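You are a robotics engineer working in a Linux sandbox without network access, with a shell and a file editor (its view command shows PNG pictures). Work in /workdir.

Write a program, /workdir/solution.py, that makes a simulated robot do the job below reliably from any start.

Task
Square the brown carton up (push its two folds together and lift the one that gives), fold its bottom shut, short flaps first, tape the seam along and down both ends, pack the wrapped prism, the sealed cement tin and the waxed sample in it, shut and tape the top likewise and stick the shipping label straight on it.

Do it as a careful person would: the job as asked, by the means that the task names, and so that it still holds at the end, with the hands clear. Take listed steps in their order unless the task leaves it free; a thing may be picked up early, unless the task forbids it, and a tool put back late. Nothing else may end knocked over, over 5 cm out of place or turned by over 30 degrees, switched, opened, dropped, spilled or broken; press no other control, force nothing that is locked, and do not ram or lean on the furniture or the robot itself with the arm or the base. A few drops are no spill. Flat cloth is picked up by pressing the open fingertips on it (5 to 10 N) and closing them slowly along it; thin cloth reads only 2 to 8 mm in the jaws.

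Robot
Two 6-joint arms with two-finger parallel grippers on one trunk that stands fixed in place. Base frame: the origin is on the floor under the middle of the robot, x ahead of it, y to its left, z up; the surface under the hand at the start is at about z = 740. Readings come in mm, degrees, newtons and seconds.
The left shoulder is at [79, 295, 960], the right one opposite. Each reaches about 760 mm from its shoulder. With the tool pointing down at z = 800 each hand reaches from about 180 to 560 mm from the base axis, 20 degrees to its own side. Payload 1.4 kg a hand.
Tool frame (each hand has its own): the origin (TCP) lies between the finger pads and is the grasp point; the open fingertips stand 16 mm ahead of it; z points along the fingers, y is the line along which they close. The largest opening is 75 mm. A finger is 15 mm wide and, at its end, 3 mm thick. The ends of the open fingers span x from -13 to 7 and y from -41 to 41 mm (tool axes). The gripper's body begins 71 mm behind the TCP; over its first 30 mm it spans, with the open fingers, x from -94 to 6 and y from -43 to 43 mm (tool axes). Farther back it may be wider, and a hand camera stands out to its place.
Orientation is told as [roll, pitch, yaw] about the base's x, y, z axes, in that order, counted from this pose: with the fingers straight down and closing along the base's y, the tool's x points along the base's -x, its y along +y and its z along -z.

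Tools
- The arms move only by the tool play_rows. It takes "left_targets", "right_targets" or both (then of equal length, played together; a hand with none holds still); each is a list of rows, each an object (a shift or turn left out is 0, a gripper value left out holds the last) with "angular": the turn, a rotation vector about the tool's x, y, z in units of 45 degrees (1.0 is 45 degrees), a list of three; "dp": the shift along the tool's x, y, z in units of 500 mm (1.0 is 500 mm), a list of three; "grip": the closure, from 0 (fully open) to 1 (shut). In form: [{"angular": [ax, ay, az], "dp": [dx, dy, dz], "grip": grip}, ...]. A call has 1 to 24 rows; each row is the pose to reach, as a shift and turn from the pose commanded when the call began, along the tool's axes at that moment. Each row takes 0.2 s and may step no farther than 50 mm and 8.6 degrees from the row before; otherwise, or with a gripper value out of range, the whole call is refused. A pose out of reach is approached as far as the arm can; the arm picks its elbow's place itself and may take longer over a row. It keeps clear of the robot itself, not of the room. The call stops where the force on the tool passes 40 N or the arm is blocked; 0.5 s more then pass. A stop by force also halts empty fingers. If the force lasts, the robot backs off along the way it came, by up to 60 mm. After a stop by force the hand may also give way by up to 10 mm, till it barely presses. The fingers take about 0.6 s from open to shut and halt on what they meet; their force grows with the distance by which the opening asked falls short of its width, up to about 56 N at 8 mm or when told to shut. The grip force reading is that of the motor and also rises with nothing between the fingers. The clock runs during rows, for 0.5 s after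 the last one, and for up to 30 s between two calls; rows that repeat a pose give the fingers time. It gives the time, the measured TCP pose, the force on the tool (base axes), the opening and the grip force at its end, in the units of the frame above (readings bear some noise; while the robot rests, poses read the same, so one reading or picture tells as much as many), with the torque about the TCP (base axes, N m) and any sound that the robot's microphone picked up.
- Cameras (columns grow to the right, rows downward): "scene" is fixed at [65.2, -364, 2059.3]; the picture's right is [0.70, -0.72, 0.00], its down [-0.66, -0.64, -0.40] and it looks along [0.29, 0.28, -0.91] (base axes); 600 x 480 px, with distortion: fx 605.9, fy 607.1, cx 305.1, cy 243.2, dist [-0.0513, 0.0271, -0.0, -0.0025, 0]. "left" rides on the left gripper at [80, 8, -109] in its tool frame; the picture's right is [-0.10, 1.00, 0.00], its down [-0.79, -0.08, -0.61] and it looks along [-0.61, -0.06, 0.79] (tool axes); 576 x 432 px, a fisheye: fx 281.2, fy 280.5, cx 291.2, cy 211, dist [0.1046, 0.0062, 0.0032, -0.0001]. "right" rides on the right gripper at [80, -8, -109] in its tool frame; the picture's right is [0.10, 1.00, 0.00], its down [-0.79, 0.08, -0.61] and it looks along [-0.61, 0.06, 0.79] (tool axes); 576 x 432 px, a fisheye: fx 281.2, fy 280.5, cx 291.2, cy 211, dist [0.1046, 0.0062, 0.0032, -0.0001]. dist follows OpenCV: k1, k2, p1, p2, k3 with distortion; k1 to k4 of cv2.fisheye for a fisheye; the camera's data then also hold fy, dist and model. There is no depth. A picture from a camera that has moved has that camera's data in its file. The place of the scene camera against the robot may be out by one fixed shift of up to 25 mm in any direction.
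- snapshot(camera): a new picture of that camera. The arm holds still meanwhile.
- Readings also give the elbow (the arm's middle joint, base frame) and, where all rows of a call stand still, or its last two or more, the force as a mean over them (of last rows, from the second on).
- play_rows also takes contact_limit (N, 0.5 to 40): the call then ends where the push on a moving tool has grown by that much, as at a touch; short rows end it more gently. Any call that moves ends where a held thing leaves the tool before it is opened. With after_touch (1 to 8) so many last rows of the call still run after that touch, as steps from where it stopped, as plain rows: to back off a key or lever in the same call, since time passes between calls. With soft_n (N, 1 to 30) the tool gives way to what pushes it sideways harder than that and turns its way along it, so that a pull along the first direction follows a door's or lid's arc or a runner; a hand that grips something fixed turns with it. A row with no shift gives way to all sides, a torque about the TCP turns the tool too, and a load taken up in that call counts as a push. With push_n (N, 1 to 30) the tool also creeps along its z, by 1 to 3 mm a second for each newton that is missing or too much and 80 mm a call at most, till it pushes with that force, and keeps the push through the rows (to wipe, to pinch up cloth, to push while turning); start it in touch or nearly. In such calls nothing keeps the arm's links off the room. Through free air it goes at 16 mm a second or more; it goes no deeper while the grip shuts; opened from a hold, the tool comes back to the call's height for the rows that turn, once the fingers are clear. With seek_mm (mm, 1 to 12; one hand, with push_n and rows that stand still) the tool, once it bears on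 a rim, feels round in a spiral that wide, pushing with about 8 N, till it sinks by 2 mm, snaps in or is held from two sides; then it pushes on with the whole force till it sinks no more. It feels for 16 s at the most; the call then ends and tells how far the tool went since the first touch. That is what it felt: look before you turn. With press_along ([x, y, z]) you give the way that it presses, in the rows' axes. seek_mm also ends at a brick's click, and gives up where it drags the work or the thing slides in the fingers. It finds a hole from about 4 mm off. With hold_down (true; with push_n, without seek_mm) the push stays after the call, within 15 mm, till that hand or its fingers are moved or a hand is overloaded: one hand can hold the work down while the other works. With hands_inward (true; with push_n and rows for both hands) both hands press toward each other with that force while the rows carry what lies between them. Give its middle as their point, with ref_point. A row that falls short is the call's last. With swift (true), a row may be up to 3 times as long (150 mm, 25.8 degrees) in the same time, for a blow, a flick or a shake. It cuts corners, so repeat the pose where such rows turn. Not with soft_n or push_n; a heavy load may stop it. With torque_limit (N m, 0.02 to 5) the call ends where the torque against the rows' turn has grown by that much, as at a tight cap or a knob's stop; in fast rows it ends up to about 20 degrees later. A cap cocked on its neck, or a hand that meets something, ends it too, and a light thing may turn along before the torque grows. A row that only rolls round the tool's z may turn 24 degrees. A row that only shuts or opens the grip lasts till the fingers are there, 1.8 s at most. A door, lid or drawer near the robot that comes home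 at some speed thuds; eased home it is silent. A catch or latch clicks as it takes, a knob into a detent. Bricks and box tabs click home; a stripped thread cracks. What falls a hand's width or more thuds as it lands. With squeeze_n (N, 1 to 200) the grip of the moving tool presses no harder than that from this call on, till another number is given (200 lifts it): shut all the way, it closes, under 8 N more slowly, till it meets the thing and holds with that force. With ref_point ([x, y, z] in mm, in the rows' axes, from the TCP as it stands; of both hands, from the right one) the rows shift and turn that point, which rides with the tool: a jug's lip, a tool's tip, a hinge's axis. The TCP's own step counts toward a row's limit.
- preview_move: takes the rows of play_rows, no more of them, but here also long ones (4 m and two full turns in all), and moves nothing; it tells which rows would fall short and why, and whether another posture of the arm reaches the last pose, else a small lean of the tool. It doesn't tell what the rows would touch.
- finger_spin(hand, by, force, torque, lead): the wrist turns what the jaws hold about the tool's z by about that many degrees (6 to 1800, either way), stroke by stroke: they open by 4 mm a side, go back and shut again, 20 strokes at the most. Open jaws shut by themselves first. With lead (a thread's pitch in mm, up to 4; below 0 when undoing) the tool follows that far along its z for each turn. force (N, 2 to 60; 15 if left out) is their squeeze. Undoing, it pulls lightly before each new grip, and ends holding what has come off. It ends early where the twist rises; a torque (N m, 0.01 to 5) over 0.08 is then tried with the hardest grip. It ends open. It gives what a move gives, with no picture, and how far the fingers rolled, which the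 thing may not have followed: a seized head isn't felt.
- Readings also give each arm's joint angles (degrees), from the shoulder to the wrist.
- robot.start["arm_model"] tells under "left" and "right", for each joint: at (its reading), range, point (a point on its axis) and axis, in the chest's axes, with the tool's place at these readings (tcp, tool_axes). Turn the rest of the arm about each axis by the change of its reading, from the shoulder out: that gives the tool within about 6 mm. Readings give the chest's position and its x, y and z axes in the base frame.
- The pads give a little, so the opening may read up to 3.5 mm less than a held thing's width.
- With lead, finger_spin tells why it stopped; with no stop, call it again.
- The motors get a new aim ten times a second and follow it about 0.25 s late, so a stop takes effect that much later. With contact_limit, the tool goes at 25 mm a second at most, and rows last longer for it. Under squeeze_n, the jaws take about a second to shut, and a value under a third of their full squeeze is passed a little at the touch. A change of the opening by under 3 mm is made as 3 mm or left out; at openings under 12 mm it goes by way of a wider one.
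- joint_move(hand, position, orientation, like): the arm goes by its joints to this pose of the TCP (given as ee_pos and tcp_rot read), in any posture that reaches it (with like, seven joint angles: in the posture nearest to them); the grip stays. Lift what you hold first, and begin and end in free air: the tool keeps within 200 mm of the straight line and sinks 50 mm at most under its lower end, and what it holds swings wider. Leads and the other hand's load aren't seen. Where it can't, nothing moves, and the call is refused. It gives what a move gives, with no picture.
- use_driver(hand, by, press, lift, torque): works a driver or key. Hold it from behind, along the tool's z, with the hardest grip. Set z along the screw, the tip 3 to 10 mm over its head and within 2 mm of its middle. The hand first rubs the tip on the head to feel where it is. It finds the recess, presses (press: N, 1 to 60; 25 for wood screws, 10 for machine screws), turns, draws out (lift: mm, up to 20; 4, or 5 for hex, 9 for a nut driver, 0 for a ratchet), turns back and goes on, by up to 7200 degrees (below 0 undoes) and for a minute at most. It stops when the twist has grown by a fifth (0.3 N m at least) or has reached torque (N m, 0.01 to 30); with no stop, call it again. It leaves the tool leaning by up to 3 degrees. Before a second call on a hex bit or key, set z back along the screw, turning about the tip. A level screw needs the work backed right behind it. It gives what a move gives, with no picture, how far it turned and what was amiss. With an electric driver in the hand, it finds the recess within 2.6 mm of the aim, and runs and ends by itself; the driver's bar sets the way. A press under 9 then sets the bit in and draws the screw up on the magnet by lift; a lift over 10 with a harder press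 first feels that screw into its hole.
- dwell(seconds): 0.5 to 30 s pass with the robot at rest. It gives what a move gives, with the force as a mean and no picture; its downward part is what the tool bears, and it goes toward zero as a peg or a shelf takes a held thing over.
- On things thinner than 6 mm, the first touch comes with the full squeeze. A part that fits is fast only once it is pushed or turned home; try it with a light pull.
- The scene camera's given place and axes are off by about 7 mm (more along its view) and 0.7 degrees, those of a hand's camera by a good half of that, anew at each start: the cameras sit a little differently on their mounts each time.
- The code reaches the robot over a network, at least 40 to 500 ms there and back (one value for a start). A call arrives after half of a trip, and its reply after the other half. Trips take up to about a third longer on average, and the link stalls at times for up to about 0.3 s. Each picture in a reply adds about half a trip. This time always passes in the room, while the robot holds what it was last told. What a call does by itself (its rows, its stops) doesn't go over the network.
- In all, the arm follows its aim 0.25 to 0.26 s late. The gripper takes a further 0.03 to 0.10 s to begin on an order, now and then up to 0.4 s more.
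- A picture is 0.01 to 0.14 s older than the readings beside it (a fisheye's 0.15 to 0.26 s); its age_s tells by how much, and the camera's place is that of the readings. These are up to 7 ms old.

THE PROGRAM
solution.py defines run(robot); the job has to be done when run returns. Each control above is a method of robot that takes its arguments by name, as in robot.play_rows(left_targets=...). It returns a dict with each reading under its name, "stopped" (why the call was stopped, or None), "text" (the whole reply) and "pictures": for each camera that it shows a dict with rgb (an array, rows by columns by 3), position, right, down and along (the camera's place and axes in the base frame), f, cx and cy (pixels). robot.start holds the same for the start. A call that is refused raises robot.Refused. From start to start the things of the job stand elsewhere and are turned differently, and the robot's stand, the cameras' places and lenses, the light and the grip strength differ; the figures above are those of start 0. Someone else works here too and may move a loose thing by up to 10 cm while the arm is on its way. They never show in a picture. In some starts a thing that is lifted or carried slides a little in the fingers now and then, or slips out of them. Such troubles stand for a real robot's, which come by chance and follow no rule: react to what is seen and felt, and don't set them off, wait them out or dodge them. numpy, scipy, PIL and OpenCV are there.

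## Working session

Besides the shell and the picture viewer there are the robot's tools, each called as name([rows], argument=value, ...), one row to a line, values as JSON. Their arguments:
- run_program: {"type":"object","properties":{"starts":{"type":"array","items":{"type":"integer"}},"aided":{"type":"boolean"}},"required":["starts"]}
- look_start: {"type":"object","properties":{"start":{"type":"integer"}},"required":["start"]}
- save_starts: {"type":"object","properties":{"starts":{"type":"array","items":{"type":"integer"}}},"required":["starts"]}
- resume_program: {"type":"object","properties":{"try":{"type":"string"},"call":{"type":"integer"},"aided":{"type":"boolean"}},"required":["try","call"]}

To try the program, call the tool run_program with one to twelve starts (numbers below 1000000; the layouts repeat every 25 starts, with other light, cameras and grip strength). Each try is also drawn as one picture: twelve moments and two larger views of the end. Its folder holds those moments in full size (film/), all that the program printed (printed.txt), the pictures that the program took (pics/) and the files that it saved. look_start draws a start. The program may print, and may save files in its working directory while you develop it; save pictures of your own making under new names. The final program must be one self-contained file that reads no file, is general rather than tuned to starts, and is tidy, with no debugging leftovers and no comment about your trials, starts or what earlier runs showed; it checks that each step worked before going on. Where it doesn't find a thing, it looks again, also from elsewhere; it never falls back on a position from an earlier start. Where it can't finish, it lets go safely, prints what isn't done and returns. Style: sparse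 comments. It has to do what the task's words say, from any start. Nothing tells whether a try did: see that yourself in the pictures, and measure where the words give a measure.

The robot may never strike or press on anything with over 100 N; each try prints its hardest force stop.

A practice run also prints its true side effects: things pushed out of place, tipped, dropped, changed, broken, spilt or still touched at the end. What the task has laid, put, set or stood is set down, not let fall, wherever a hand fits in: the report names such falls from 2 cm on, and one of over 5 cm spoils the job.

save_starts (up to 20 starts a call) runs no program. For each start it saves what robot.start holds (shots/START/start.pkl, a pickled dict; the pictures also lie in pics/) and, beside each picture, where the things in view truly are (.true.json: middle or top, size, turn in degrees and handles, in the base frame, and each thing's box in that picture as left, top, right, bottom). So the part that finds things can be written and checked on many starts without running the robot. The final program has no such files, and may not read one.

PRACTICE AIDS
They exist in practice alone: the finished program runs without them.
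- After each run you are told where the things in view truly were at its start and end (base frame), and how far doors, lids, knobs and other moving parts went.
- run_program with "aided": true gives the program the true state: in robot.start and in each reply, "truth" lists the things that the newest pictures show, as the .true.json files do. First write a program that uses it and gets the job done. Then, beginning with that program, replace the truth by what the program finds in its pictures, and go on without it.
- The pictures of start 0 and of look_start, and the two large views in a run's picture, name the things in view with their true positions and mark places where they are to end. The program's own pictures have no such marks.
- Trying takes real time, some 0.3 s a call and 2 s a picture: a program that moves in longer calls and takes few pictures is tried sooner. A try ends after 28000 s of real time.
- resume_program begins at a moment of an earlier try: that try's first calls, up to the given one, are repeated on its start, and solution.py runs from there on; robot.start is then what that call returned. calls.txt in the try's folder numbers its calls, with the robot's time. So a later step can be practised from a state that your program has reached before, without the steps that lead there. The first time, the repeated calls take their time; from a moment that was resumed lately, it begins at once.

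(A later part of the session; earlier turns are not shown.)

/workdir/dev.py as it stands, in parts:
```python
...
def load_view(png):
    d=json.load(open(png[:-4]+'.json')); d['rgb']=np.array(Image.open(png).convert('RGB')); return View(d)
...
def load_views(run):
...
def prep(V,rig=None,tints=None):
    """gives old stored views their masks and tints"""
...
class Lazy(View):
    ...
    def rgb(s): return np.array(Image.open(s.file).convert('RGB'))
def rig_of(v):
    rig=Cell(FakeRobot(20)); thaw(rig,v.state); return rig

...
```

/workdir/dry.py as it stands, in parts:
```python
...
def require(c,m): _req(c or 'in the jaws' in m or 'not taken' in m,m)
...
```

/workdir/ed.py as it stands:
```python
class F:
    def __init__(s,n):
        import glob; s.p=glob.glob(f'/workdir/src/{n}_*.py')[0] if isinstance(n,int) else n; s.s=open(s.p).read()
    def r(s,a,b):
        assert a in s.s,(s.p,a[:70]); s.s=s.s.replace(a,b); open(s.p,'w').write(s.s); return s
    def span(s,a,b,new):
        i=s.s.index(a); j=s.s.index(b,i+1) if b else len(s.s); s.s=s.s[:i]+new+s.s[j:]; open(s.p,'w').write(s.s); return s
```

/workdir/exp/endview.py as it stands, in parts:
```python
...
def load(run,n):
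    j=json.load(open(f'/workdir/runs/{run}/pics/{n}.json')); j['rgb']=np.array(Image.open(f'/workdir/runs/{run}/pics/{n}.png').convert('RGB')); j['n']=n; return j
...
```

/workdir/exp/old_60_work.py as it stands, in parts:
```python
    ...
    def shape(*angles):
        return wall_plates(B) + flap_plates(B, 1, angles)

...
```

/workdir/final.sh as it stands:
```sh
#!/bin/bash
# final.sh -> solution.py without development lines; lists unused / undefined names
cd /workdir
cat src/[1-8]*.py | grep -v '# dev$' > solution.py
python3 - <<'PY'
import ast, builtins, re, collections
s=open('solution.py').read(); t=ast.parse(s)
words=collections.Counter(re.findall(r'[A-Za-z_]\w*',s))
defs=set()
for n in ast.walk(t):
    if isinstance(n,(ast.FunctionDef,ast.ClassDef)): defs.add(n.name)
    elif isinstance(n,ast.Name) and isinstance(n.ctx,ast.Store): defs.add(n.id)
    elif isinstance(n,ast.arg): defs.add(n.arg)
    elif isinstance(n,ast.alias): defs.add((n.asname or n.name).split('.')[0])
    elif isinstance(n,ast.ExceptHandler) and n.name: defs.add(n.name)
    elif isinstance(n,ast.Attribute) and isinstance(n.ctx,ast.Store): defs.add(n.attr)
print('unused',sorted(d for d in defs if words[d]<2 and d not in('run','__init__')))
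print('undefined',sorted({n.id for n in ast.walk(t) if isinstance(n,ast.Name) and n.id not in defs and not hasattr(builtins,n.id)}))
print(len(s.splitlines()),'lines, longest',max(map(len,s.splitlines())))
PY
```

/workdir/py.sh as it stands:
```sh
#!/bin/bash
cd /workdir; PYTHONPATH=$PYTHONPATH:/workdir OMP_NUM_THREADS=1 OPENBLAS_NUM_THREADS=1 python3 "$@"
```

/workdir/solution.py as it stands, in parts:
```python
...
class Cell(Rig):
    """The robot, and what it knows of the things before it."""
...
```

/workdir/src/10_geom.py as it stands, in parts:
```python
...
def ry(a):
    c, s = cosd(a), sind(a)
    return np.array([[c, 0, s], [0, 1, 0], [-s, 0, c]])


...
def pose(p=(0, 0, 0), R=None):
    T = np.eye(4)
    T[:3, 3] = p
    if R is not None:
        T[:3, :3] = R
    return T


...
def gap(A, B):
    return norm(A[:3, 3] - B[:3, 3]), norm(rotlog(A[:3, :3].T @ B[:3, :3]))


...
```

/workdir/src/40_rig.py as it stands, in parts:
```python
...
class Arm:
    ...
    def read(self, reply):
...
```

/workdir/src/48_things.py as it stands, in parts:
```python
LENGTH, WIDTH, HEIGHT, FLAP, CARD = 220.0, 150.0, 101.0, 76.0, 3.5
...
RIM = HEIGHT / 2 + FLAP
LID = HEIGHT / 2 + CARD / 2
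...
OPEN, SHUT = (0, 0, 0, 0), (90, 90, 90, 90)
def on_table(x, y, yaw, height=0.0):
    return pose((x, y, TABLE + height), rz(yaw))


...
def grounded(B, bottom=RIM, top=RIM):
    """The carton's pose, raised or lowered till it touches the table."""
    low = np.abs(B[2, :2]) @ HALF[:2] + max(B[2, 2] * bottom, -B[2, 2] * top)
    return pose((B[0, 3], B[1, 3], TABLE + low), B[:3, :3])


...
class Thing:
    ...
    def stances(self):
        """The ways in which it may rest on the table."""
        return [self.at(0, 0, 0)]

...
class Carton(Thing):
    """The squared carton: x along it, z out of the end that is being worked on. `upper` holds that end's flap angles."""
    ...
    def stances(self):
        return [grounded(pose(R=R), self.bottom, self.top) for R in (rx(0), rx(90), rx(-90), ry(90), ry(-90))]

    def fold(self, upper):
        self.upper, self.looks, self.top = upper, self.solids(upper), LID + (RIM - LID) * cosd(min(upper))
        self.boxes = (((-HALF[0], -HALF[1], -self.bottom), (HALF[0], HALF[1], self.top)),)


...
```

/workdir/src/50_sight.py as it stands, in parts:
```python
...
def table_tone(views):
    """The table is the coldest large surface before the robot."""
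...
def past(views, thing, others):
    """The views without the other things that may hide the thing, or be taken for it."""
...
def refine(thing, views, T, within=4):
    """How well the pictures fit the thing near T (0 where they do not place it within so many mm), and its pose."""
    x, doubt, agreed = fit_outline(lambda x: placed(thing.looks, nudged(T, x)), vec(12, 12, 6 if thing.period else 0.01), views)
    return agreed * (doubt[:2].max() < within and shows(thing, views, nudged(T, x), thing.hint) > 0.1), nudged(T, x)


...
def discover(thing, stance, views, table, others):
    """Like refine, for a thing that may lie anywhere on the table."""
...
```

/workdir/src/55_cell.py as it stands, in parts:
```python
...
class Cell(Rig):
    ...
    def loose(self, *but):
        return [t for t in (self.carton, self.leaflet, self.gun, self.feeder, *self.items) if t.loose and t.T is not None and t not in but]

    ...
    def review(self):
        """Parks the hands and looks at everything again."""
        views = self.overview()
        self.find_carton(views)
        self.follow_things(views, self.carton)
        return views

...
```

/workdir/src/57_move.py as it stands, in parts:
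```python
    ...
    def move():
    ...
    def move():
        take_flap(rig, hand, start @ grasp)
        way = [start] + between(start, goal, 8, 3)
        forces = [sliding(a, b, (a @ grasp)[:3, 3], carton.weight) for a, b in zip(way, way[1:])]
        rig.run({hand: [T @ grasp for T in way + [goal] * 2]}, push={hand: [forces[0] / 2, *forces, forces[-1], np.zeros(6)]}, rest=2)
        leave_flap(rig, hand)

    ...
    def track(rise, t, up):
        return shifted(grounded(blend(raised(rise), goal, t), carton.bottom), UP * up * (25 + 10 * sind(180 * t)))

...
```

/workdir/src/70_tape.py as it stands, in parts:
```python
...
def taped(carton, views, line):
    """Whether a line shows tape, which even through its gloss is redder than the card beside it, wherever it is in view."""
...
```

```bash
cd /workdir && cat > exp/stance3.py <<'E'
exec(open('/workdir/dev.py').read())
R='/workdir/runs/143_start132/pics/'
def sv(n):
    v=load_view(R+n+'_scene.png'); v.camera='scene'; v.shares={}; v.clear=np.ones(v.rgb.shape[:2],np.float32); return v
v0=sv('301'); tints={'scene':table_tone([v0])}
c=Carton(on_table(500,-80,-25,RIM),OPEN); c.fold(SHUT); B=c.T
for n in ['301','317','323','336','354']:
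    v=sv(n); v.tints=tints
    up=track(c,[v],B); end=track(c,[v],grounded(B@pose((15,0,0),ry(90)),top=LID))
    if n=='301': B=up[1]
    print(n,f'up {up[0]:.2f} end {end[0]:.2f}'); c.T=up[1]; taped(c,[v],[(x,0,LID) for x in range(-90,91,20)])
cases=pickle.load(open('/workdir/exp/stance.pkl','rb')); out={}
for r,i,kind,Ta,Tb in cases[::2]:
    V=load_views(r); rig=rig_of(V[i]); c=rig.carton; vs=past(prep(V[i:i+3],rig,rig.tints),c,rig.loose(c))
    s=[discover(c,S,vs,rig.table,rig.loose(c))[0] for S in c.stances()]
    out.setdefault(kind,[]).append('/'.join('%d'%(100*x) for x in s))
for k,v in out.items(): print(k,*v)
E
./py.sh exp/stance3.py
```

```text
301 up 0.96 end 0.47
   tape 3333333333
317 up 0.66 end 0.64
   tape 0000003330
323 up 0.66 end 0.63
   tape 0000003330
336 up 0.93 end 0.48
   tape 0000000000
354 up 0.92 end 0.46
   tape 0000000000
up1 73/29/29/48/48 75/52/36/48/48 75/44/43/50/50 77/47/47/47/47 63/37/37/45/45 73/22/22/57/57 75/50/50/58/58 79/32/32/43/44 74/51/51/47/47 78/49/49/45/45 78/35/30/37/37 70/34/34/50/50 73/39/39/53/53 71/52/52/53/53 78/42/42/41/41 68/37/37/46/46 77/46/46/36/36 78/51/51/66/66 76/36/36/46/46 81/44/44/48/48 66/37/23/57/57
up2 84/58/62/56/54 85/55/61/61/62 83/57/60/56/48 77/50/56/48/49 73/35/43/48/48 70/51/56/28/35 84/55/62/49/51 73/53/61/28/34 78/58/60/32/38 80/50/57/62/68 79/43/56/45/49 74/46/44/49/50 83/42/44/46/44 87/59/63/46/54 86/65/59/44/40 78/54/56/40/42 85/55/57/49/54 83/60/59/50/48 87/51/59/51/59 86/58/63/47/55
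tip 59/48/44/69/65 45/53/51/58/52 47/59/53/76/65 47/56/52/61/61 34/32/43/80/77 51/43/37/78/63 50/52/48/73/58 60/38/38/68/67 33/44/43/77/70 62/53/44/71/63 49/52/47/76/59 48/63/64/73/56 67/49/48/66/56 56/51/59/76/67 48/54/56/73/68 58/48/48/68/61 43/37/43/69/69 42/49/49/68/64 27/36/36/56/62
```

```bash
cd /workdir && cat > /tmp/e.py <<'E'
from ed import F
F(60).r('''def tip_over(rig):
    if rig.carton.T[2, 2] > 0.9:
''','''def shut_side_up(rig):
    """The carton's outline is the same upside down, and nearly so on its end; the tape on the seam decides."""
    carton, views = rig.carton, rig.review()
    if carton.T[2, 2] > 0.9 and not taped(carton, views[:1], SEAM[2::4]):
        views = past(views, carton, rig.loose(carton))
        score, on_end = track(carton, views, grounded(carton.T @ pose((FLAP / 2, 0, 0), ry(90)), top=LID))
        carton.T = on_end if score > refine(carton, views, carton.T)[0] - 0.2 else grounded(carton.T @ pose(R=ry(180)), top=LID)
    return carton.T[2, 2] > 0.9


def tip_over(rig):
    if shut_side_up(rig):
''')
F(60).r('''        move()
        rig.review()
    require(rig.carton.T[2, 2] < 0.1, "the carton has not turned over")
''','''        move()
        require(not shut_side_up(rig), "the carton has not turned over")
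''')
F(70).r('[(x, 0, LID) for x in range(-100, 101, 5)]','SEAM')
F(48).r('''OPEN, SHUT = (0''','''SEAM = [(x, 0, LID) for x in range(-100, 101, 5)]
OPEN, SHUT = (0''')
E
PYTHONPATH=. python3 /tmp/e.py; grep -n "SEAM" src/*.py; cat > exp/stance4.py <<'E'
exec(open('/workdir/dev.py').read())
def log(*a): pass
cases=[c for c in pickle.load(open('/workdir/exp/stance.pkl','rb')) if c[2]=='tip']
for r,i,kind,Ta,Tb in cases:
    V=load_views(r); rig=rig_of(V[i]); vs=prep(V[i:i+3],rig,rig.tints)
    rig.carton.T=Tb; rig.review=lambda: vs
    s=shut_side_up(rig); print(int(s),'%d/%d'%gap(rig.carton.T,Ta),end=' | ')
R='/workdir/runs/143_start132/pics/'
def sv(n):
    v=load_view(R+n+'_scene.png'); v.camera='scene'; v.shares={}; v.clear=np.ones(v.rgb.shape[:2],np.float32); return v
tints={'scene':table_tone([sv('301')])}; B=on_table(500,-80,-25,RIM); rig.loose=lambda *a: []
for n in ['301','317','336']:
    v=sv(n); v.tints=tints; rig.review=lambda:[v]; rig.carton.T=track(rig.carton,[v],B)[1]
    print('\n',n,shut_side_up(rig),rig.carton.T[:3,2],rig.carton.T[:3,3],end='')
E
./py.sh exp/stance4.py; python3 exp/endview.py 143_start128:530,-306,485,-87 143_start129:566,-355,438,-173 143_start130:554,-385,452,-186 143_start131:583,-243,519,-28
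```

```text
src/48_things.py:8:SEAM = [(x, 0, LID) for x in range(-100, 101, 5)]
src/60_square.py:182:    if carton.T[2, 2] > 0.9 and not taped(carton, views[:1], SEAM[2::4]):
src/70_tape.py:205:    require(taped(carton, rig.review()[:1], SEAM), "there is no tape on the seam")
0 0/0 | 0 1/0 | 0 0/0 | 0 0/0 | 0 0/0 | 0 0/0 | 0 0/0 | 0 0/0 | 0 0/0 | 0 0/0 | 0 0/0 | 0 0/0 | 0 0/0 | 0 0/0 | 0 0/0 | 0 0/0 | 0 0/0 | 0 0/0 | 0 0/0 | 0 0/0 | 0 0/0 | 0 0/0 | 0 0/0 | 0 0/0 | 0 0/0 | 0 0/0 | 0 0/0 | 0 0/0 | 0 0/0 | 0 0/0 | 0 0/0 | 0 0/0 | 0 0/0 | 0 0/0 | 0 0/0 | 0 1/0 | 0 0/0 | 0 0/0 | 0 0/0 | 
 301 True [0. 0. 1.] [ 494.3 -101.3  866.5]
 317 False [ 0.9 -0.3  0. ] [ 514.8 -107.8  853.5]
 336 False [ 0. -0. -1.] [ 515.9 -102.8  792.2]
```

View /workdir/v/a.png

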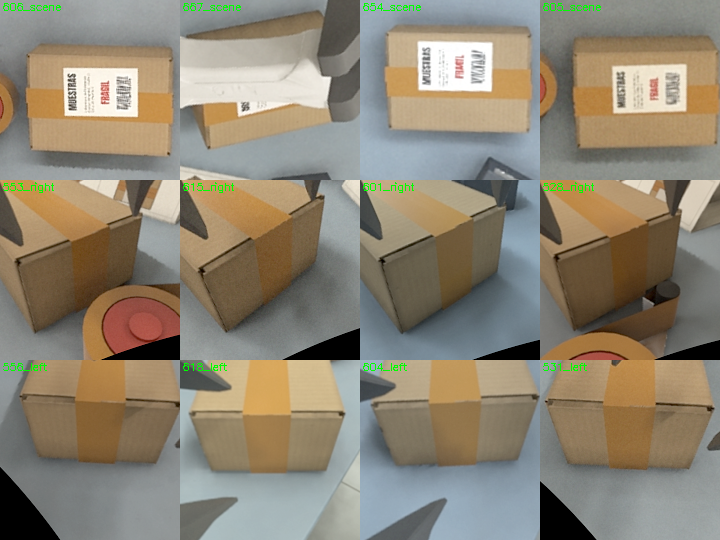

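```bash
cd /workdir && python3 - <<'E'
from PIL import Image
import glob
f=sorted(glob.glob('/workdir/runs/143_start129/film/*.png'))[-1]; print(f)
im=Image.open(f); print(im.size); im.save('/workdir/v/a.png')
E
./final.sh; wc -l solution.py; cp solution.py final_candidate_4.py; diff final_candidate_3.py final_candidate_4.py
```

```text
/workdir/runs/143_start129/film/11_1397s.png
(640, 400)
unused []
undefined []
2944 lines, longest 152
2944 solution.py
822a823
> SEAM = [(x, 0, LID) for x in range(-100, 101, 5)]
2131a2133,2142
> def shut_side_up(rig):
>     """The carton's outline is the same upside down, and nearly so on its end; the tape on the seam decides."""
>     carton, views = rig.carton, rig.review()
>     if carton.T[2, 2] > 0.9 and not taped(carton, views[:1], SEAM[2::4]):
>         views = past(views, carton, rig.loose(carton))
>         score, on_end = track(carton, views, grounded(carton.T @ pose((FLAP / 2, 0, 0), ry(90)), top=LID))
>         carton.T = on_end if score > refine(carton, views, carton.T)[0] - 0.2 else grounded(carton.T @ pose(R=ry(180)), top=LID)
>     return carton.T[2, 2] > 0.9
> 
> 
2133c2144
<     if rig.carton.T[2, 2] > 0.9:
---
>     if shut_side_up(rig):
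2139,2140c2150
<         rig.review()
<     require(rig.carton.T[2, 2] < 0.1, "the carton has not turned over")
---
>         require(not shut_side_up(rig), "the carton has not turned over")
2555c2565
<     require(taped(carton, rig.review()[:1], [(x, 0, LID) for x in range(-100, 101, 5)]), "there is no tape on the seam")
---
>     require(taped(carton, rig.review()[:1], SEAM), "there is no tape on the seam")
```

View /workdir/v/a.png

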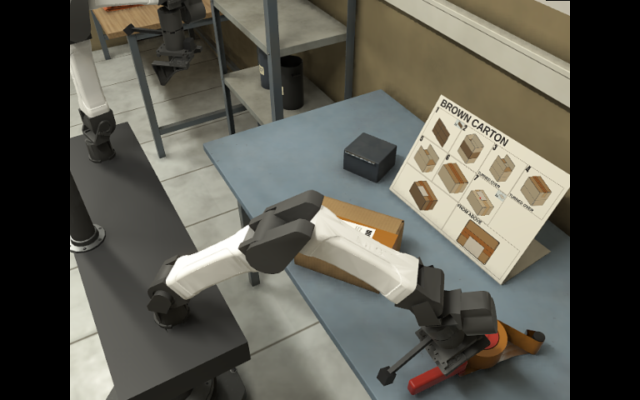

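```bash
cd /workdir && tail -12 runs/143_start129/calls.txt | tr '\n' ';'; python3 - <<'E'
from PIL import Image
import glob
F=sorted(glob.glob('/workdir/runs/143_start129/pics/*scene.png'))[-6:]; print([f.split('/')[-1] for f in F])
ims=[Image.open(f).convert('RGB').resize((400,320)) for f in F]
M=Image.new('RGB',(1200,640))
for k,i in enumerate(ims): M.paste(i,((k%3)*400,(k//3)*320))
M.save('/workdir/v/a.png')
E
grep -n "def return_gun" -A32 src/*.py | cut -d- -f3-
```

```text
621 1380.6 s snapshot;622 1384.6 s play_rows;623 1384.7 s snapshot;624 1384.9 s snapshot;625 1386.3 s play_rows;626 1388.1 s play_rows;627 1389.6 s play_rows;628 1393.0 s play_rows;629 1394.2 s play_rows;630 1396.1 s play_rows;631 1396.2 s snapshot;632 1396.4 s snapshot;['621_scene.png', '629_scene.png', '630_scene.png', '655_scene.png', '659_scene.png', '667_scene.png']
src/70_tape.py:139:def return_gun(rig):
    """Brings the gun to its place, in stages if the wrist cannot turn it at once."""
    gun = rig.gun
    for _ in range(7):
        stages = (blend(gun.T @ pose(gun.middle), gun.home @ pose(gun.middle), t) @ pose(-gun.middle) for t in (1, 0.75, 0.5, 0.3))
        goal = next((T for T in stages if gun_mover(rig, T)[0] < 70 and all(gun.distance(T, t) > 0 for t in rig.loose(gun, *rig.items))), None)
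        mm, deg = (38, 22) if goal is None else (22, 15)
        if norm(apply(gun.T, gun.middle) - apply(gun.home, gun.middle)) < mm and close(gun, gun.home, mm + 13, deg):
            return
        if goal is None:
            draw(rig, gun, lambda T: gap(T, gun.home)[0] / 5)
        else:
            move_gun(rig, goal)
    raise Trouble("the tape gun is not back in its place")


def ready_gun(rig, grasp):
    """Turns the gun till the wrist can take it as the taping needs."""
    gun = rig.gun

    def cost(T):
        return hold_for(rig, "right", gun, [(0, grasp)], T, turned(T, rz(-5), T[:3, 3]), things=rig.things(gun, *rig.items))[0]

    for patience in (12, 30, 60):
        if cost(gun.T) > patience:
            there, goal = find_place(gun.at, [(*gun.home[:2, 3], heading(gun.home) + 30)], (25, 25, 12), lambda T: footing(rig, gun, T, rig.items, 15),
                                     lambda T: total_of(lambda: 2 * cost(T), lambda: gun_mover(rig, T)[0]))
            log("gun", where(gun.T), round(min(999, cost(gun.T))), "to", goal is not None and where(goal), round(min(there, 999)))  # dev
            if goal is None:
                return_gun(rig)
            elif cost(goal) + 6 < cost(gun.T):
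                move_gun(rig, goal)
    free_gun(rig, gun.T)
```

View /workdir/v/a.png

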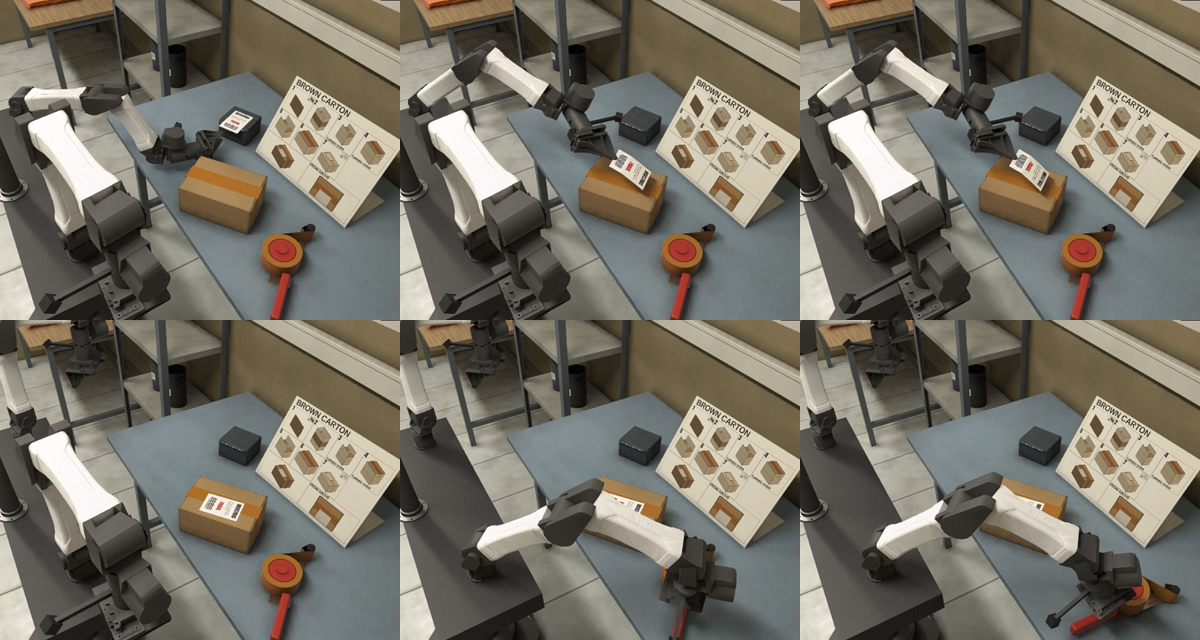

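```bash
cd /workdir && cat > /tmp/e.py <<'E'
from ed import F
F(80).r('''("putting the tape gun back", return_gun)]''','''("putting the tape gun back", return_gun),
         ("taking the hands clear", Cell.park)]''')
E
PYTHONPATH=. python3 /tmp/e.py; ./final.sh; cp solution.py final_candidate_4.py
```

```text
unused []
undefined []
2945 lines, longest 152
```

run_program(starts=[133,134,135,157,138])

```text
start 133: the simulator could not run this start; take another

start 134: the program ran to its end; ended at 706 s after 327 calls; force stops 1, the hardest at 40 N; side effects: none; picture: runs/144_start134/film.png
truly, at the start (base frame, mm): brown carton middle [468.0, -155.0, 742.0], turned -92.0 degrees; wrapped prism middle [342.0, 135.0, 760.0], turned 89.0 degrees; brown carton inside top [423.0, -154.0, 818.0], turned -92.0 degrees; sealed cement tin middle [474.0, 85.0, 760.0], turned 41.0 degrees; waxed sample middle [475.0, 201.0, 760.0], turned -66.0 degrees; shipping label middle [575.0, 66.0, 815.0], turned -92.0 degrees; brown carton left bottom flap middle [384.0, -118.0, 748.0], turned to 0.0 degrees (shut 90.0, open 0.0); brown carton front bottom flap middle [379.0, -153.0, 742.0], turned to 0.0 degrees (shut 90.0, open 0.0); label feeder middle [601.0, 66.0, 777.0], turned -92.0 degrees; brown carton left wall middle [469.0, -120.0, 748.0], turned to 2.0 degrees (shut 90.0, open 0.0); brown carton back bottom flap middle [375.0, -303.0, 751.0], turned to 0.0 degrees (shut 90.0, open 0.0); brown carton back wall middle [463.0, -305.0, 751.0], turned to 178.0 degrees (shut 90.0, open 0.0); brown carton left top flap middle [554.0, -123.0, 748.0], turned to 0.0 degrees (shut 90.0, open 0.0); brown carton front top flap middle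 [557.0, -158.0, 742.0], turned to 0.0 degrees (shut 90.0, open 0.0); brown carton back top flap middle [552.0, -308.0, 751.0], turned to 0.0 degrees (shut 90.0, open 0.0)
truly, at the end (base frame, mm): brown carton middle [280.0, -176.0, 866.0], turned -69.0 degrees; wrapped prism middle [405.0, 340.0, 760.0], turned 90.0 degrees; brown carton inside top [352.0, -149.0, 911.0], turned -69.0 degrees; sealed cement tin middle [474.0, 85.0, 760.0], turned 41.0 degrees; waxed sample middle [475.0, 201.0, 760.0], turned -66.0 degrees; shipping label middle [575.0, 66.0, 815.0], turned -92.0 degrees; brown carton right bottom flap middle [393.0, -255.0, 951.0], turned to -1.4 degrees (shut 90.0, open 0.0); brown carton right wall middle [393.0, -255.0, 866.0], turned to 88.6 degrees (shut 90.0, open 0.0); brown carton front bottom flap middle [280.0, -176.0, 955.0], turned to 0.0 degrees (shut 90.0, open 0.0); brown carton right top flap middle [393.0, -255.0, 782.0], turned to -0.0 degrees (shut 90.0, open 0.0); red tape gun middle [470.0, -547.0, 769.0], turned 8.0 degrees; brown carton front top flap middle [281.0, -176.0, 778.0], turned to 1.2 degrees (shut 90.0, open 0.0); brown carton back bottom flap middle [425.0, -124.0, 955.0], turned to 0.8 degrees (shut 90.0, open 0.0); brown carton back wall middle [425.0, -124.0, 866.0], turned to 91.4 degrees (shut 90.0, open 0.0); brown carton left bottom flap middle [313.0, -46.0, 951.0], turned to 0.7 degrees (shut 90.0, open 0.0); brown carton back top flap middle [425.0, -124.0, 778.0], turned to 0.4 degrees (shut 90.0, open 0.0)
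truly, parts that move: brown carton left bottom flap turns from 90 (shut) to 0 (open) degrees: 0 at the start, -1.6 to 0.7 on the way, 0.7 at the end; brown carton front bottom flap turns from 90 (shut) to 0 (open) degrees: 0 at the start, 0 to 0.1 on the way, 0 at the end; brown carton left wall turns from 90 (shut) to 0 (open) degrees: 2 at the start, 2 to 135 on the way, 88.6 at the end; brown carton back bottom flap turns from 90 (shut) to 0 (open) degrees: 0 at the start, -6.6 to 0.8 on the way, 0.8 at the end; brown carton back wall turns from 90 (shut) to 0 (open) degrees: 178 at the start, 45 to 178 on the way, 91.4 at the end; brown carton left top flap turns from 90 (shut) to 0 (open) degrees: 0 at the start, -0.3 to 5.3 on the way, 1.3 at the end; brown carton front top flap turns from 90 (shut) to 0 (open) degrees: 0 at the start, 0 to 1.4 on the way, 1.2 at the end; brown carton back top flap turns from 90 (shut) to 0 (open) degrees: 0 at the start, 0 to 0.4 on the way, 0.4 at the end
setback: the carton has been moved
setback: stopped in row 15 (left hand): the force on the tool passed its limit at 40 N (the readings are from after the stop); the commanded pose is now the measured one
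setback: the carton has not opened
setback: a short flap is not in the jaws
setback: a short flap is not in the jaws
setback: a short flap is not in the jaws
setback: a short flap is not in the jaws
setback: a short flap is not in the jaws
setback: found elsewhere than expected: carton
setback: the sealed cement tin is not where it was
setback: the sealed cement tin is not where it was
setback: the sealed cement tin is not where it was
not done: folding the short bottom flaps, folding the long bottom flaps, taping the bottom, turning the carton over, packing the prism, packing the tin, packing the sample, folding the short top flaps, folding the long top flaps, taping the top, sticking the label on, putting the tape gun back, taking the hands clear

start 135: the simulator could not run this start; take another

start 157: the simulator could not run this start; take another

start 138: the simulator could not run this start; take another
```

```bash
cd /workdir; ls runs | grep ^144; df -h /workdir /tmp | cat; du -sh runs; cat src/65_fold.py | sed -n 1,125p
```

```text
144_start133
144_start134
144_start135
144_start138
144_start157
Filesystem      Size  Used Avail Use% Mounted on
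/dev/vda        252G   12G   70G  15% /
/dev/vda        252G   12G   70G  15% /
9.8G	runs


def astride(B, hand, along, across):
    """Axes of a hand that closes across the seam, leaning inward along it and away from the robot."""
    return B[:3, :3] @ rx(across) @ ry(SIDE[hand] * along) @ axes(-UP, x=(SIDE[hand], 0, 0))


def against(F, R, radius):
    """Pose of a shut hand that touches the outside of a flap at its middle, with its tip or with its side."""
    T = place(apply(F, (0, 0, radius)), R, TIP)
    p = apply(inv(F) @ T, SHUT_FINGERS)
    height = p[:, 0] + 2 * np.maximum(0, p[:, 2] - FLAP)
    weight = np.exp((height.min() - height) / 2)
    return shifted(T, F[:3, :3] @ (CARD / 2 - height.min(), -weight @ p[:, 1] / weight.sum(), 0))


def overfold(carton):
    """How far the short flaps can be pushed in."""
    return 140 if carton.lower == OPEN else 128


def short_for(rig, B, things):
    last, dice, near = overfold(rig.carton), rig.dice(), wall_plates(B) + flap_plates(B, 1)[2:]

    def touch(h, R, angle, off=0.0):
        F = flap_frame(B, 1, SIDES[0] * SIDE[h], angle)
        return shifted(against(F, R, np.interp(angle, (90, 120), (58, 52))), F[:3, 0] * off)

    def options(h):
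        for _ in range(70):
            along, across, spin = dice.uniform((20, -20, -25), (172 - last, 20, 25))
            way = functools.partial(touch, h, astride(B, h, along, across) @ rz(spin))
            yield abs(across) / 5 + abs(spin) / 10, ((way(*at), near) for at in ((0, 15), (50,), (90,), (last,), (65, 70))), way

    return choose_pair(rig, options, things)


def short_cost(rig, B, things):
    return total_of(lambda: short_for(rig, B, things)[0], lambda: truing_for(rig, B, things)[0] - 12 if rig.carton.lower == OPEN else 0)


def truing_for(rig, B, things):
    return choose_pair(rig, lambda h: pinches(rig.carton, int(h == "left"), [B]), things, (38, 38))


def true_up(rig):
    """Sets the corners square with a pinch on each short flap; askew, the carton would collapse when they are pushed."""
    B = rig.carton.T
    grasps = truing_for(rig, B, rig.things(rig.carton))[1]
    require(grasps, "the short flaps are out of reach")
    above = [B @ grasps[h] @ pose((0, 0, -45)) for h in HANDS]
    for h, T in zip(HANDS, above):
        rig.travel(h, T, rig.things(), opening=38)
    rig.watch()
    rig.trim(*HANDS)
    rig.go_both(*[B @ grasps[h] for h in HANDS], mm=10)
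    rig.run({h: [arm.aim] for h, arm in rig.arm.items()}, dict.fromkeys(HANDS, 0), rest=8)
    trace(rig, "trued")  # dev
    require(all(1.2 < arm.opening < 6 for arm in rig.arm.values()), "a short flap is not in the jaws")
    rig.run({h: [arm.aim] for h, arm in rig.arm.items()}, dict.fromkeys(HANDS, 32), rest=2)
    rig.go_both(*[shifted(T, UP * 50 * (1 + T[2, 2])) for T in above], mm=12)
    trace(rig, "left")  # dev


def fold_short(rig):
    """Pushes both short flaps in at once, well past shut, and holds them there till their creases have set."""
    position(rig, short_cost, [(440, -30, -90)], carrying, 20)
    carton, B, last = rig.carton, rig.carton.T, overfold(rig.carton)
    ways = short_for(rig, B, rig.things(carton))[1]
    require(ways, "the short flaps are out of reach")

    def force(h, angle):
        return -flap_frame(B, 1, SIDES[0] * SIDE[h], angle)[:3, 0] * np.interp(angle, (0, 30), (0, 4))

    if carton.lower == carton.upper == OPEN:
        true_up(rig)
    for h in HANDS:
        rig.travel(h, ways[h](0, 15), rig.things(), opening=0)
    rig.watch()
    rig.trim(*HANDS)
    rig.go_both(*[ways[h](0) for h in HANDS], mm=5)
    angles = np.linspace(0, last, 29)[1:]
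    rig.follow({h: [ways[h](a) for a in angles] for h in HANDS}, {h: [force(h, a) for a in angles] for h in HANDS}, 2, 4)
    carton.fold((80, 80) + carton.upper[2:])
    rig.call("dwell", seconds=12)
    trace(rig, f"in {[round(rig.arm[h].miss) for h in HANDS]}")  # dev
    rig.run({h: [ways[h](a, (last - a) / 4) for a in np.linspace(last, 65, 8)] for h in HANDS})
    rig.go_both(*[ways[h](65, 70) for h in HANDS])
    require(not upstanding(rig), "a short flap has not stayed down")


def upstanding(rig):
    """Looks at everything, and gives the flaps that should lie folded in but are seen standing against the table."""
    views, carton, found = rig.review(), rig.carton, []
    for side, angle in enumerate(carton.upper):
        points = apply(flap_frame(carton.T, 1, SIDES[side], 5), [(0, y, z) for y in range(-60, 61, 10) for z in (45, 55, 65)])
        seen = []
        for view in views:
            eye, px = view.T[:3, 3], view.project(points)
            behind = eye + (points - eye) * (eye[2] - TABLE) / np.maximum(eye[2] - points[:, 2:], 1)
            free = (view.sample(px, clear_of(view, rig.loose(), 4)) > 0.9) & [rig.inland(p) > 25 for p in behind]
            seen += list(view.sample(px, share(view, "card"))[free])
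        log("   flap", side, angle, len(seen), round(sum(seen))) if angle and sum(seen) > 2 else 0  # dev
        if angle > 30 and len(seen) > 5 and np.mean(seen) > 0.6:
            found.append(side)
    return found


def spanning(B, tilt, twist, depth):
    """Pose of an open hand with a fingertip on each short flap, leaning away from the far long flap."""
    out = SIDES[2]
    R = B[:3, :3] @ rz(twist) @ axes(out * sind(tilt) - UP * cosd(tilt), x=-out)
    return place(apply(B, out * (108 * sind(tilt) / cosd(tilt) - 66) + UP * (HEIGHT / 2 - depth)), R, TIP)


def span_for(rig, B, things):
    walls = wall_plates(B)
    ways = [(abs(tilt - 23) / 2 + abs(twist) / 2, functools.partial(spanning, B, tilt, twist)) for tilt in (15, 20, 25, 30) for twist in (0, -8, 8)]
    return choose(rig, "right", [(cost, [way(-95), (way(30), walls)], way) for cost, way in ways], things, 75)


def crease_for(rig, B, side, things):
    body, end = [carton_body(B, top=HEIGHT / 2 - 12)], SIDES[side][1]
    ways = [(abs(slant - 75) / 10, functools.partial(pinch, B, side, end * 100, end * slant, flip, radius=58))
            for slant in range(45, 106, 5) for flip in (1, -1)]
```

View /workdir/runs/144_start134/film.png

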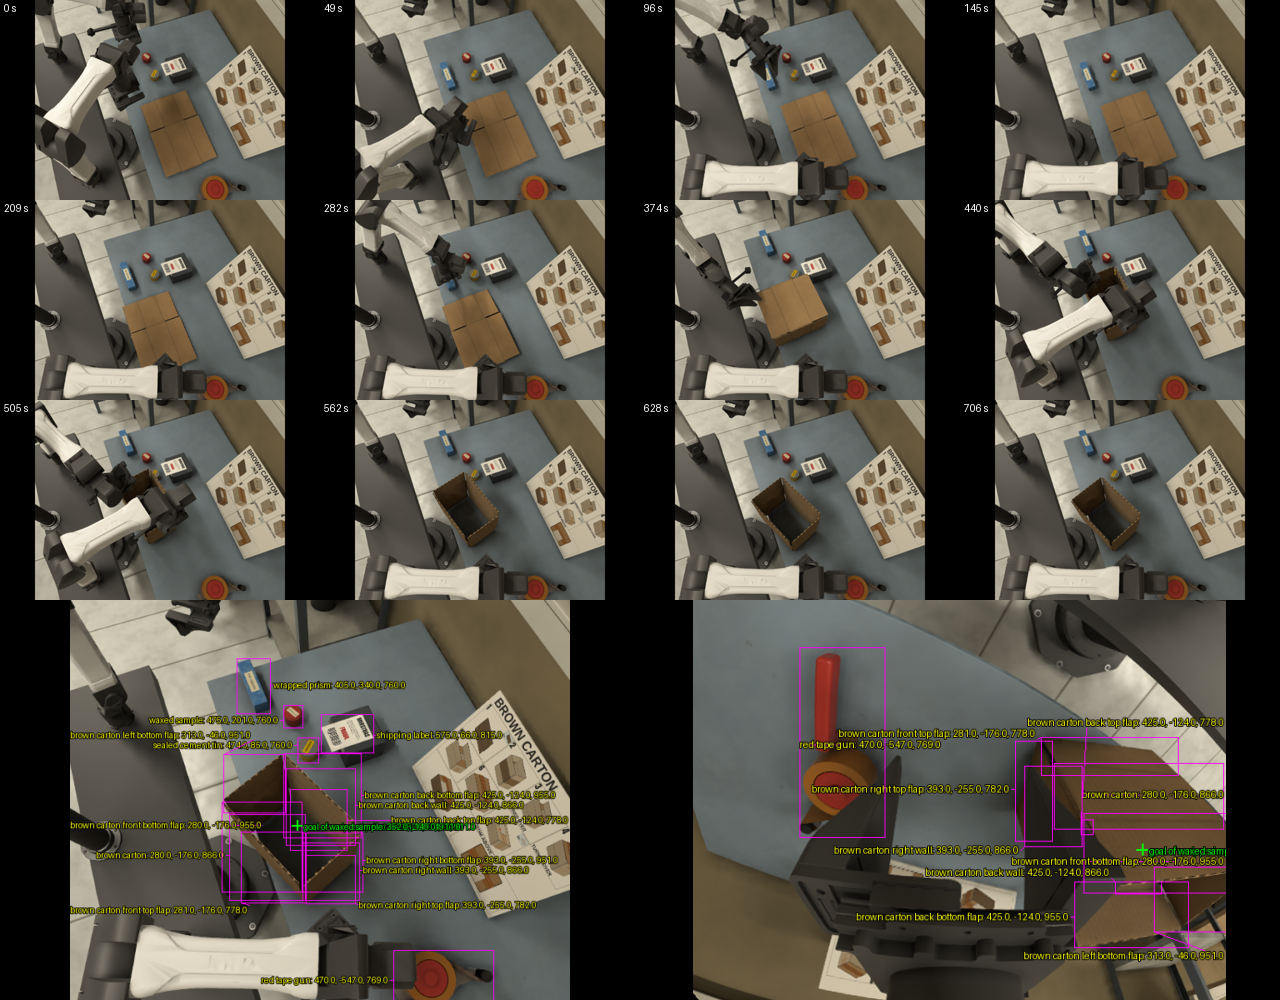

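```bash
cd /workdir && ls runs/144_start133 runs/144_start135; ls runs/144_start134/pics | grep png | tr '\n' ' ' | sed 's/.png//g'; sed -n 110,215p src/57_move.py
```

```text
runs/144_start133:
pics
printed.txt
solution.py

runs/144_start135:
pics
printed.txt
solution.py
000_left 000_right 000_scene 004_scene 005_left 006_right 009_left 011_left 015_left 018_left 020_left 024_left 029_right 031_right 035_right 038_right 040_right 044_right 047_scene 052_scene 053_left 054_right 057_left 059_left 063_left 066_left 070_left 074_left 078_right 080_right 083_right 085_right 088_right 090_right 093_scene 096_scene 097_left 098_right 100_left 101_scene 106_scene 107_left 108_right 122_scene 123_left 124_right 127_scene 128_left 129_right 144_scene 145_left 146_right 149_scene 150_left 151_right 166_scene 167_left 168_right 170_scene 171_left 182_scene 183_left 184_right 187_scene 188_left 189_right 210_scene 211_left 212_right 216_scene 217_left 226_scene 227_left 228_right 231_scene 242_scene 243_left 244_right 247_scene 258_scene 259_left 260_right 263_scene 273_scene 274_left 275_right 279_scene 291_scene 292_left 293_right 297_scene 307_scene 308_left 309_right 312_scene 321_scene 322_left 323_right 326_scene 327_right 333_scene 334_left 335_right 338_scene 339_right 345_scene 346_left 347_right 350_scene 351_right     return [shifted(T, UP * 65), T]


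def hold_for(rig, hand, thing, grasps, *places, things=None):
    """The best of the grasps for taking or setting the thing at each of the places."""
    options = [(cost + abs(rig.arm[hand].solve(places[0] @ grasp)[0][5]) / 60, sum((from_above(T @ grasp) for T in places), []), grasp)
               for cost, grasp in grasps]
    return choose(rig, hand, options, things or rig.things(thing), min(75, thing.width + 22), least=4)


def take(rig, hand, thing, grasp):
    arm, opening = rig.arm[hand], min(75, thing.width + 26)
    rig.park(rig.other(hand).hand)
    rig.travel(hand, from_above(thing.T @ grasp)[0], rig.things(), opening=opening, rest=2)
    P = rig.sight(hand, thing) @ grasp
    rig.go(hand, shifted(P, UP * 45), mm=12)
    rig.trim(hand)
    rig.go(hand, P, mm=10)
    rig.grip(hand, 0)
    log("   took", thing.name, arm.opening)  # dev
    require(thing.fills(arm.opening), f"the {thing.name} is not in the jaws")
    arm.hold(thing, grasp)
    thing.loose = False


def set_down(rig, hand, T):
    """Lowers the held thing from just above its place and lets go."""
    arm = rig.arm[hand]
    thing, P = arm.held, T @ arm.grasp
    rig.go(hand, P, mm=9, deg=4, rest=2)
    arm.hold(None)
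    thing.T, thing.loose = T, True
    rig.grip(hand, min(75, thing.width + 26))
    rig.go(hand, from_above(P)[0], mm=15)


def bring_over(rig, hand, T):
    arm = rig.arm[hand]
    rig.travel(hand, from_above(T @ arm.grasp)[0], rig.things(), speed=0.7)
    rig.trim(hand)


def draw(rig, thing, cost):
    """Draws a thing toward a place of lower cost, with a fingertip pressed on its top."""
    def total(pull):
        return total_of(lambda: sum(footing(rig, thing, shifted(thing.T, pull * t)) for t in (0.2, 0.6, 1)) / 3, lambda: cost(shifted(thing.T, pull)))

    dice, press = rig.dice(), 6 + 1.5 * thing.weight
    pull = min((rz(turn) @ (far, 0, 0) for turn in range(0, 360, 20) for far in (40, 80, 130)), key=total)
    tips = [tip_on(apply(thing.T, thing.crown) - unit(pull) * 6, leaning(dice, -UP, 45), -UP) for _ in range(600)]
    options = [(30 * (1 + T[2, 2]), [shifted(T, UP * 30), T, shifted(T, pull)], T) for T in tips]
    _, T, hand = min((choose(rig, h, options, rig.things(thing), 0) + (h,) for h in HANDS), key=lambda plan: plan[0])
    require(T is not None and total(pull) < math.inf, f"the {thing.name} is out of reach")
    rig.park(rig.other(hand).hand)
    rig.travel(hand, shifted(T, UP * 30), rig.things(), opening=0)
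    rig.watch(hand)
    rig.trim(hand)
    rig.go(hand, T, mm=7)
    steps = [(0, k / 3, 0) for k in (1, 2, 3)] + [(t, 1, 1) for t in np.linspace(0, 1, 16)] + [(1, k / 2, 0) for k in (2, 1, 0)]
    rig.run({hand: [shifted(T, pull * t) for t, _, _ in steps]},
            push={hand: [unit(pull) * 0.35 * (press + thing.weight) * ahead - UP * press * down for _, down, ahead in steps]})
    rig.go(hand, shifted(T, pull + UP * 40), mm=15)
    thing.T, before = shifted(thing.T, pull), thing.T
    rig.find(thing, rig.overview(), before)
    log("drawn", thing.name, where(before), where(thing.T))  # dev


def loosen(rig, item):
    """Draws an item that lies too far off, or too near to other things, to where it can be taken."""
    def cost(T):
        taking = min(hold_for(rig, h, item, item.grasps(), T)[0] for h in HANDS)
        return min(taking, 60 + min(norm((T[:3, 3] - arm_base(h))[:2]) for h in HANDS) / 5)

    for _ in range(3):
        if cost(item.T) > 90:
            draw(rig, item, cost)


def item_mover(rig, item, T, things):
    return min((hold_for(rig, h, item, item.grasps(), item.T, T, things=things) + (h,) for h in HANDS), key=lambda plan: plan[0])


def item_place(rig, item, cost, spare=()):
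    """The best place on the table that an item can be brought to, if need be once those to spare have been moved."""
    things = rig.things(item, *spare)
    usuals = [(*spot, heading(item.T)) for spot in ((430, 280), (470, -60), (420, -450))]
    return find_place(item.at, usuals, (26, 32, 16), lambda T: footing(rig, item, T, spare),
                      lambda T: total_of(lambda: cost(T), lambda: item_mover(rig, item, T, things)[0]), 600)


def shift_item(rig, item, goal):
    require(goal is not None, f"no room for the {item.name}")
    _, grasp, hand = item_mover(rig, item, goal, rig.things(item))
    require(grasp is not None, f"the {item.name} is out of reach")
    log("shift", item.name, hand, where(item.T), "to", where(goal), round(_))  # dev
    take(rig, hand, item, grasp)
    rig.go(hand, from_above(rig.arm[hand].goal)[0], mm=12)
    bring_over(rig, hand, goal)
    set_down(rig, hand, goal)
    rig.find(item, rig.overview())


def make_room(rig, track, *zones, but=None):
    """Moves the items out of the carton's track and out of the zones, at best to where they are handy for the packing."""
    bodies = [body for T in track for body in rig.carton.body(T)]
    bay = Box(on_table(*PACKING_PLACE[rig.packer]), -HALF * 1.1, HALF * 1.1)
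```

```bash
cd /workdir && wc -c runs/144_start133/printed.txt; ls runs/144_start133/pics | wc -l; ls runs/144_start135/pics | wc -l; ls -la --time-style=full-iso runs/144_start13{3,4,5}/printed.txt; python3 - <<'E'
from PIL import Image
R='/workdir/runs/144_start134/pics/'
F=['226_scene','231_scene','242_scene','307_scene','326_scene','327_right']
ims=[Image.open(R+f+'.png').convert('RGB') for f in F]
ims=[(i.crop((80,60,455,360)) if 'scene' in f else i).resize((450,360)) for i,f in zip(ims,F)]
M=Image.new('RGB',(1350,720))
for k,i in enumerate(ims): M.paste(i.point(lambda x:255*(x/255)**.75),((k%3)*450,(k//3)*360))
M.save('/workdir/v/a.png')
E
```

```text
119 runs/144_start133/printed.txt
372
334
-rw-r--r-- 1 agent agent 119 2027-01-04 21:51:31.486427126 +0000 runs/144_start133/printed.txt
-rw-r--r-- 1 agent agent 964 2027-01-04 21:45:30.749486847 +0000 runs/144_start134/printed.txt
-rw-r--r-- 1 agent agent  95 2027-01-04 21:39:07.542399935 +0000 runs/144_start135/printed.txt
```

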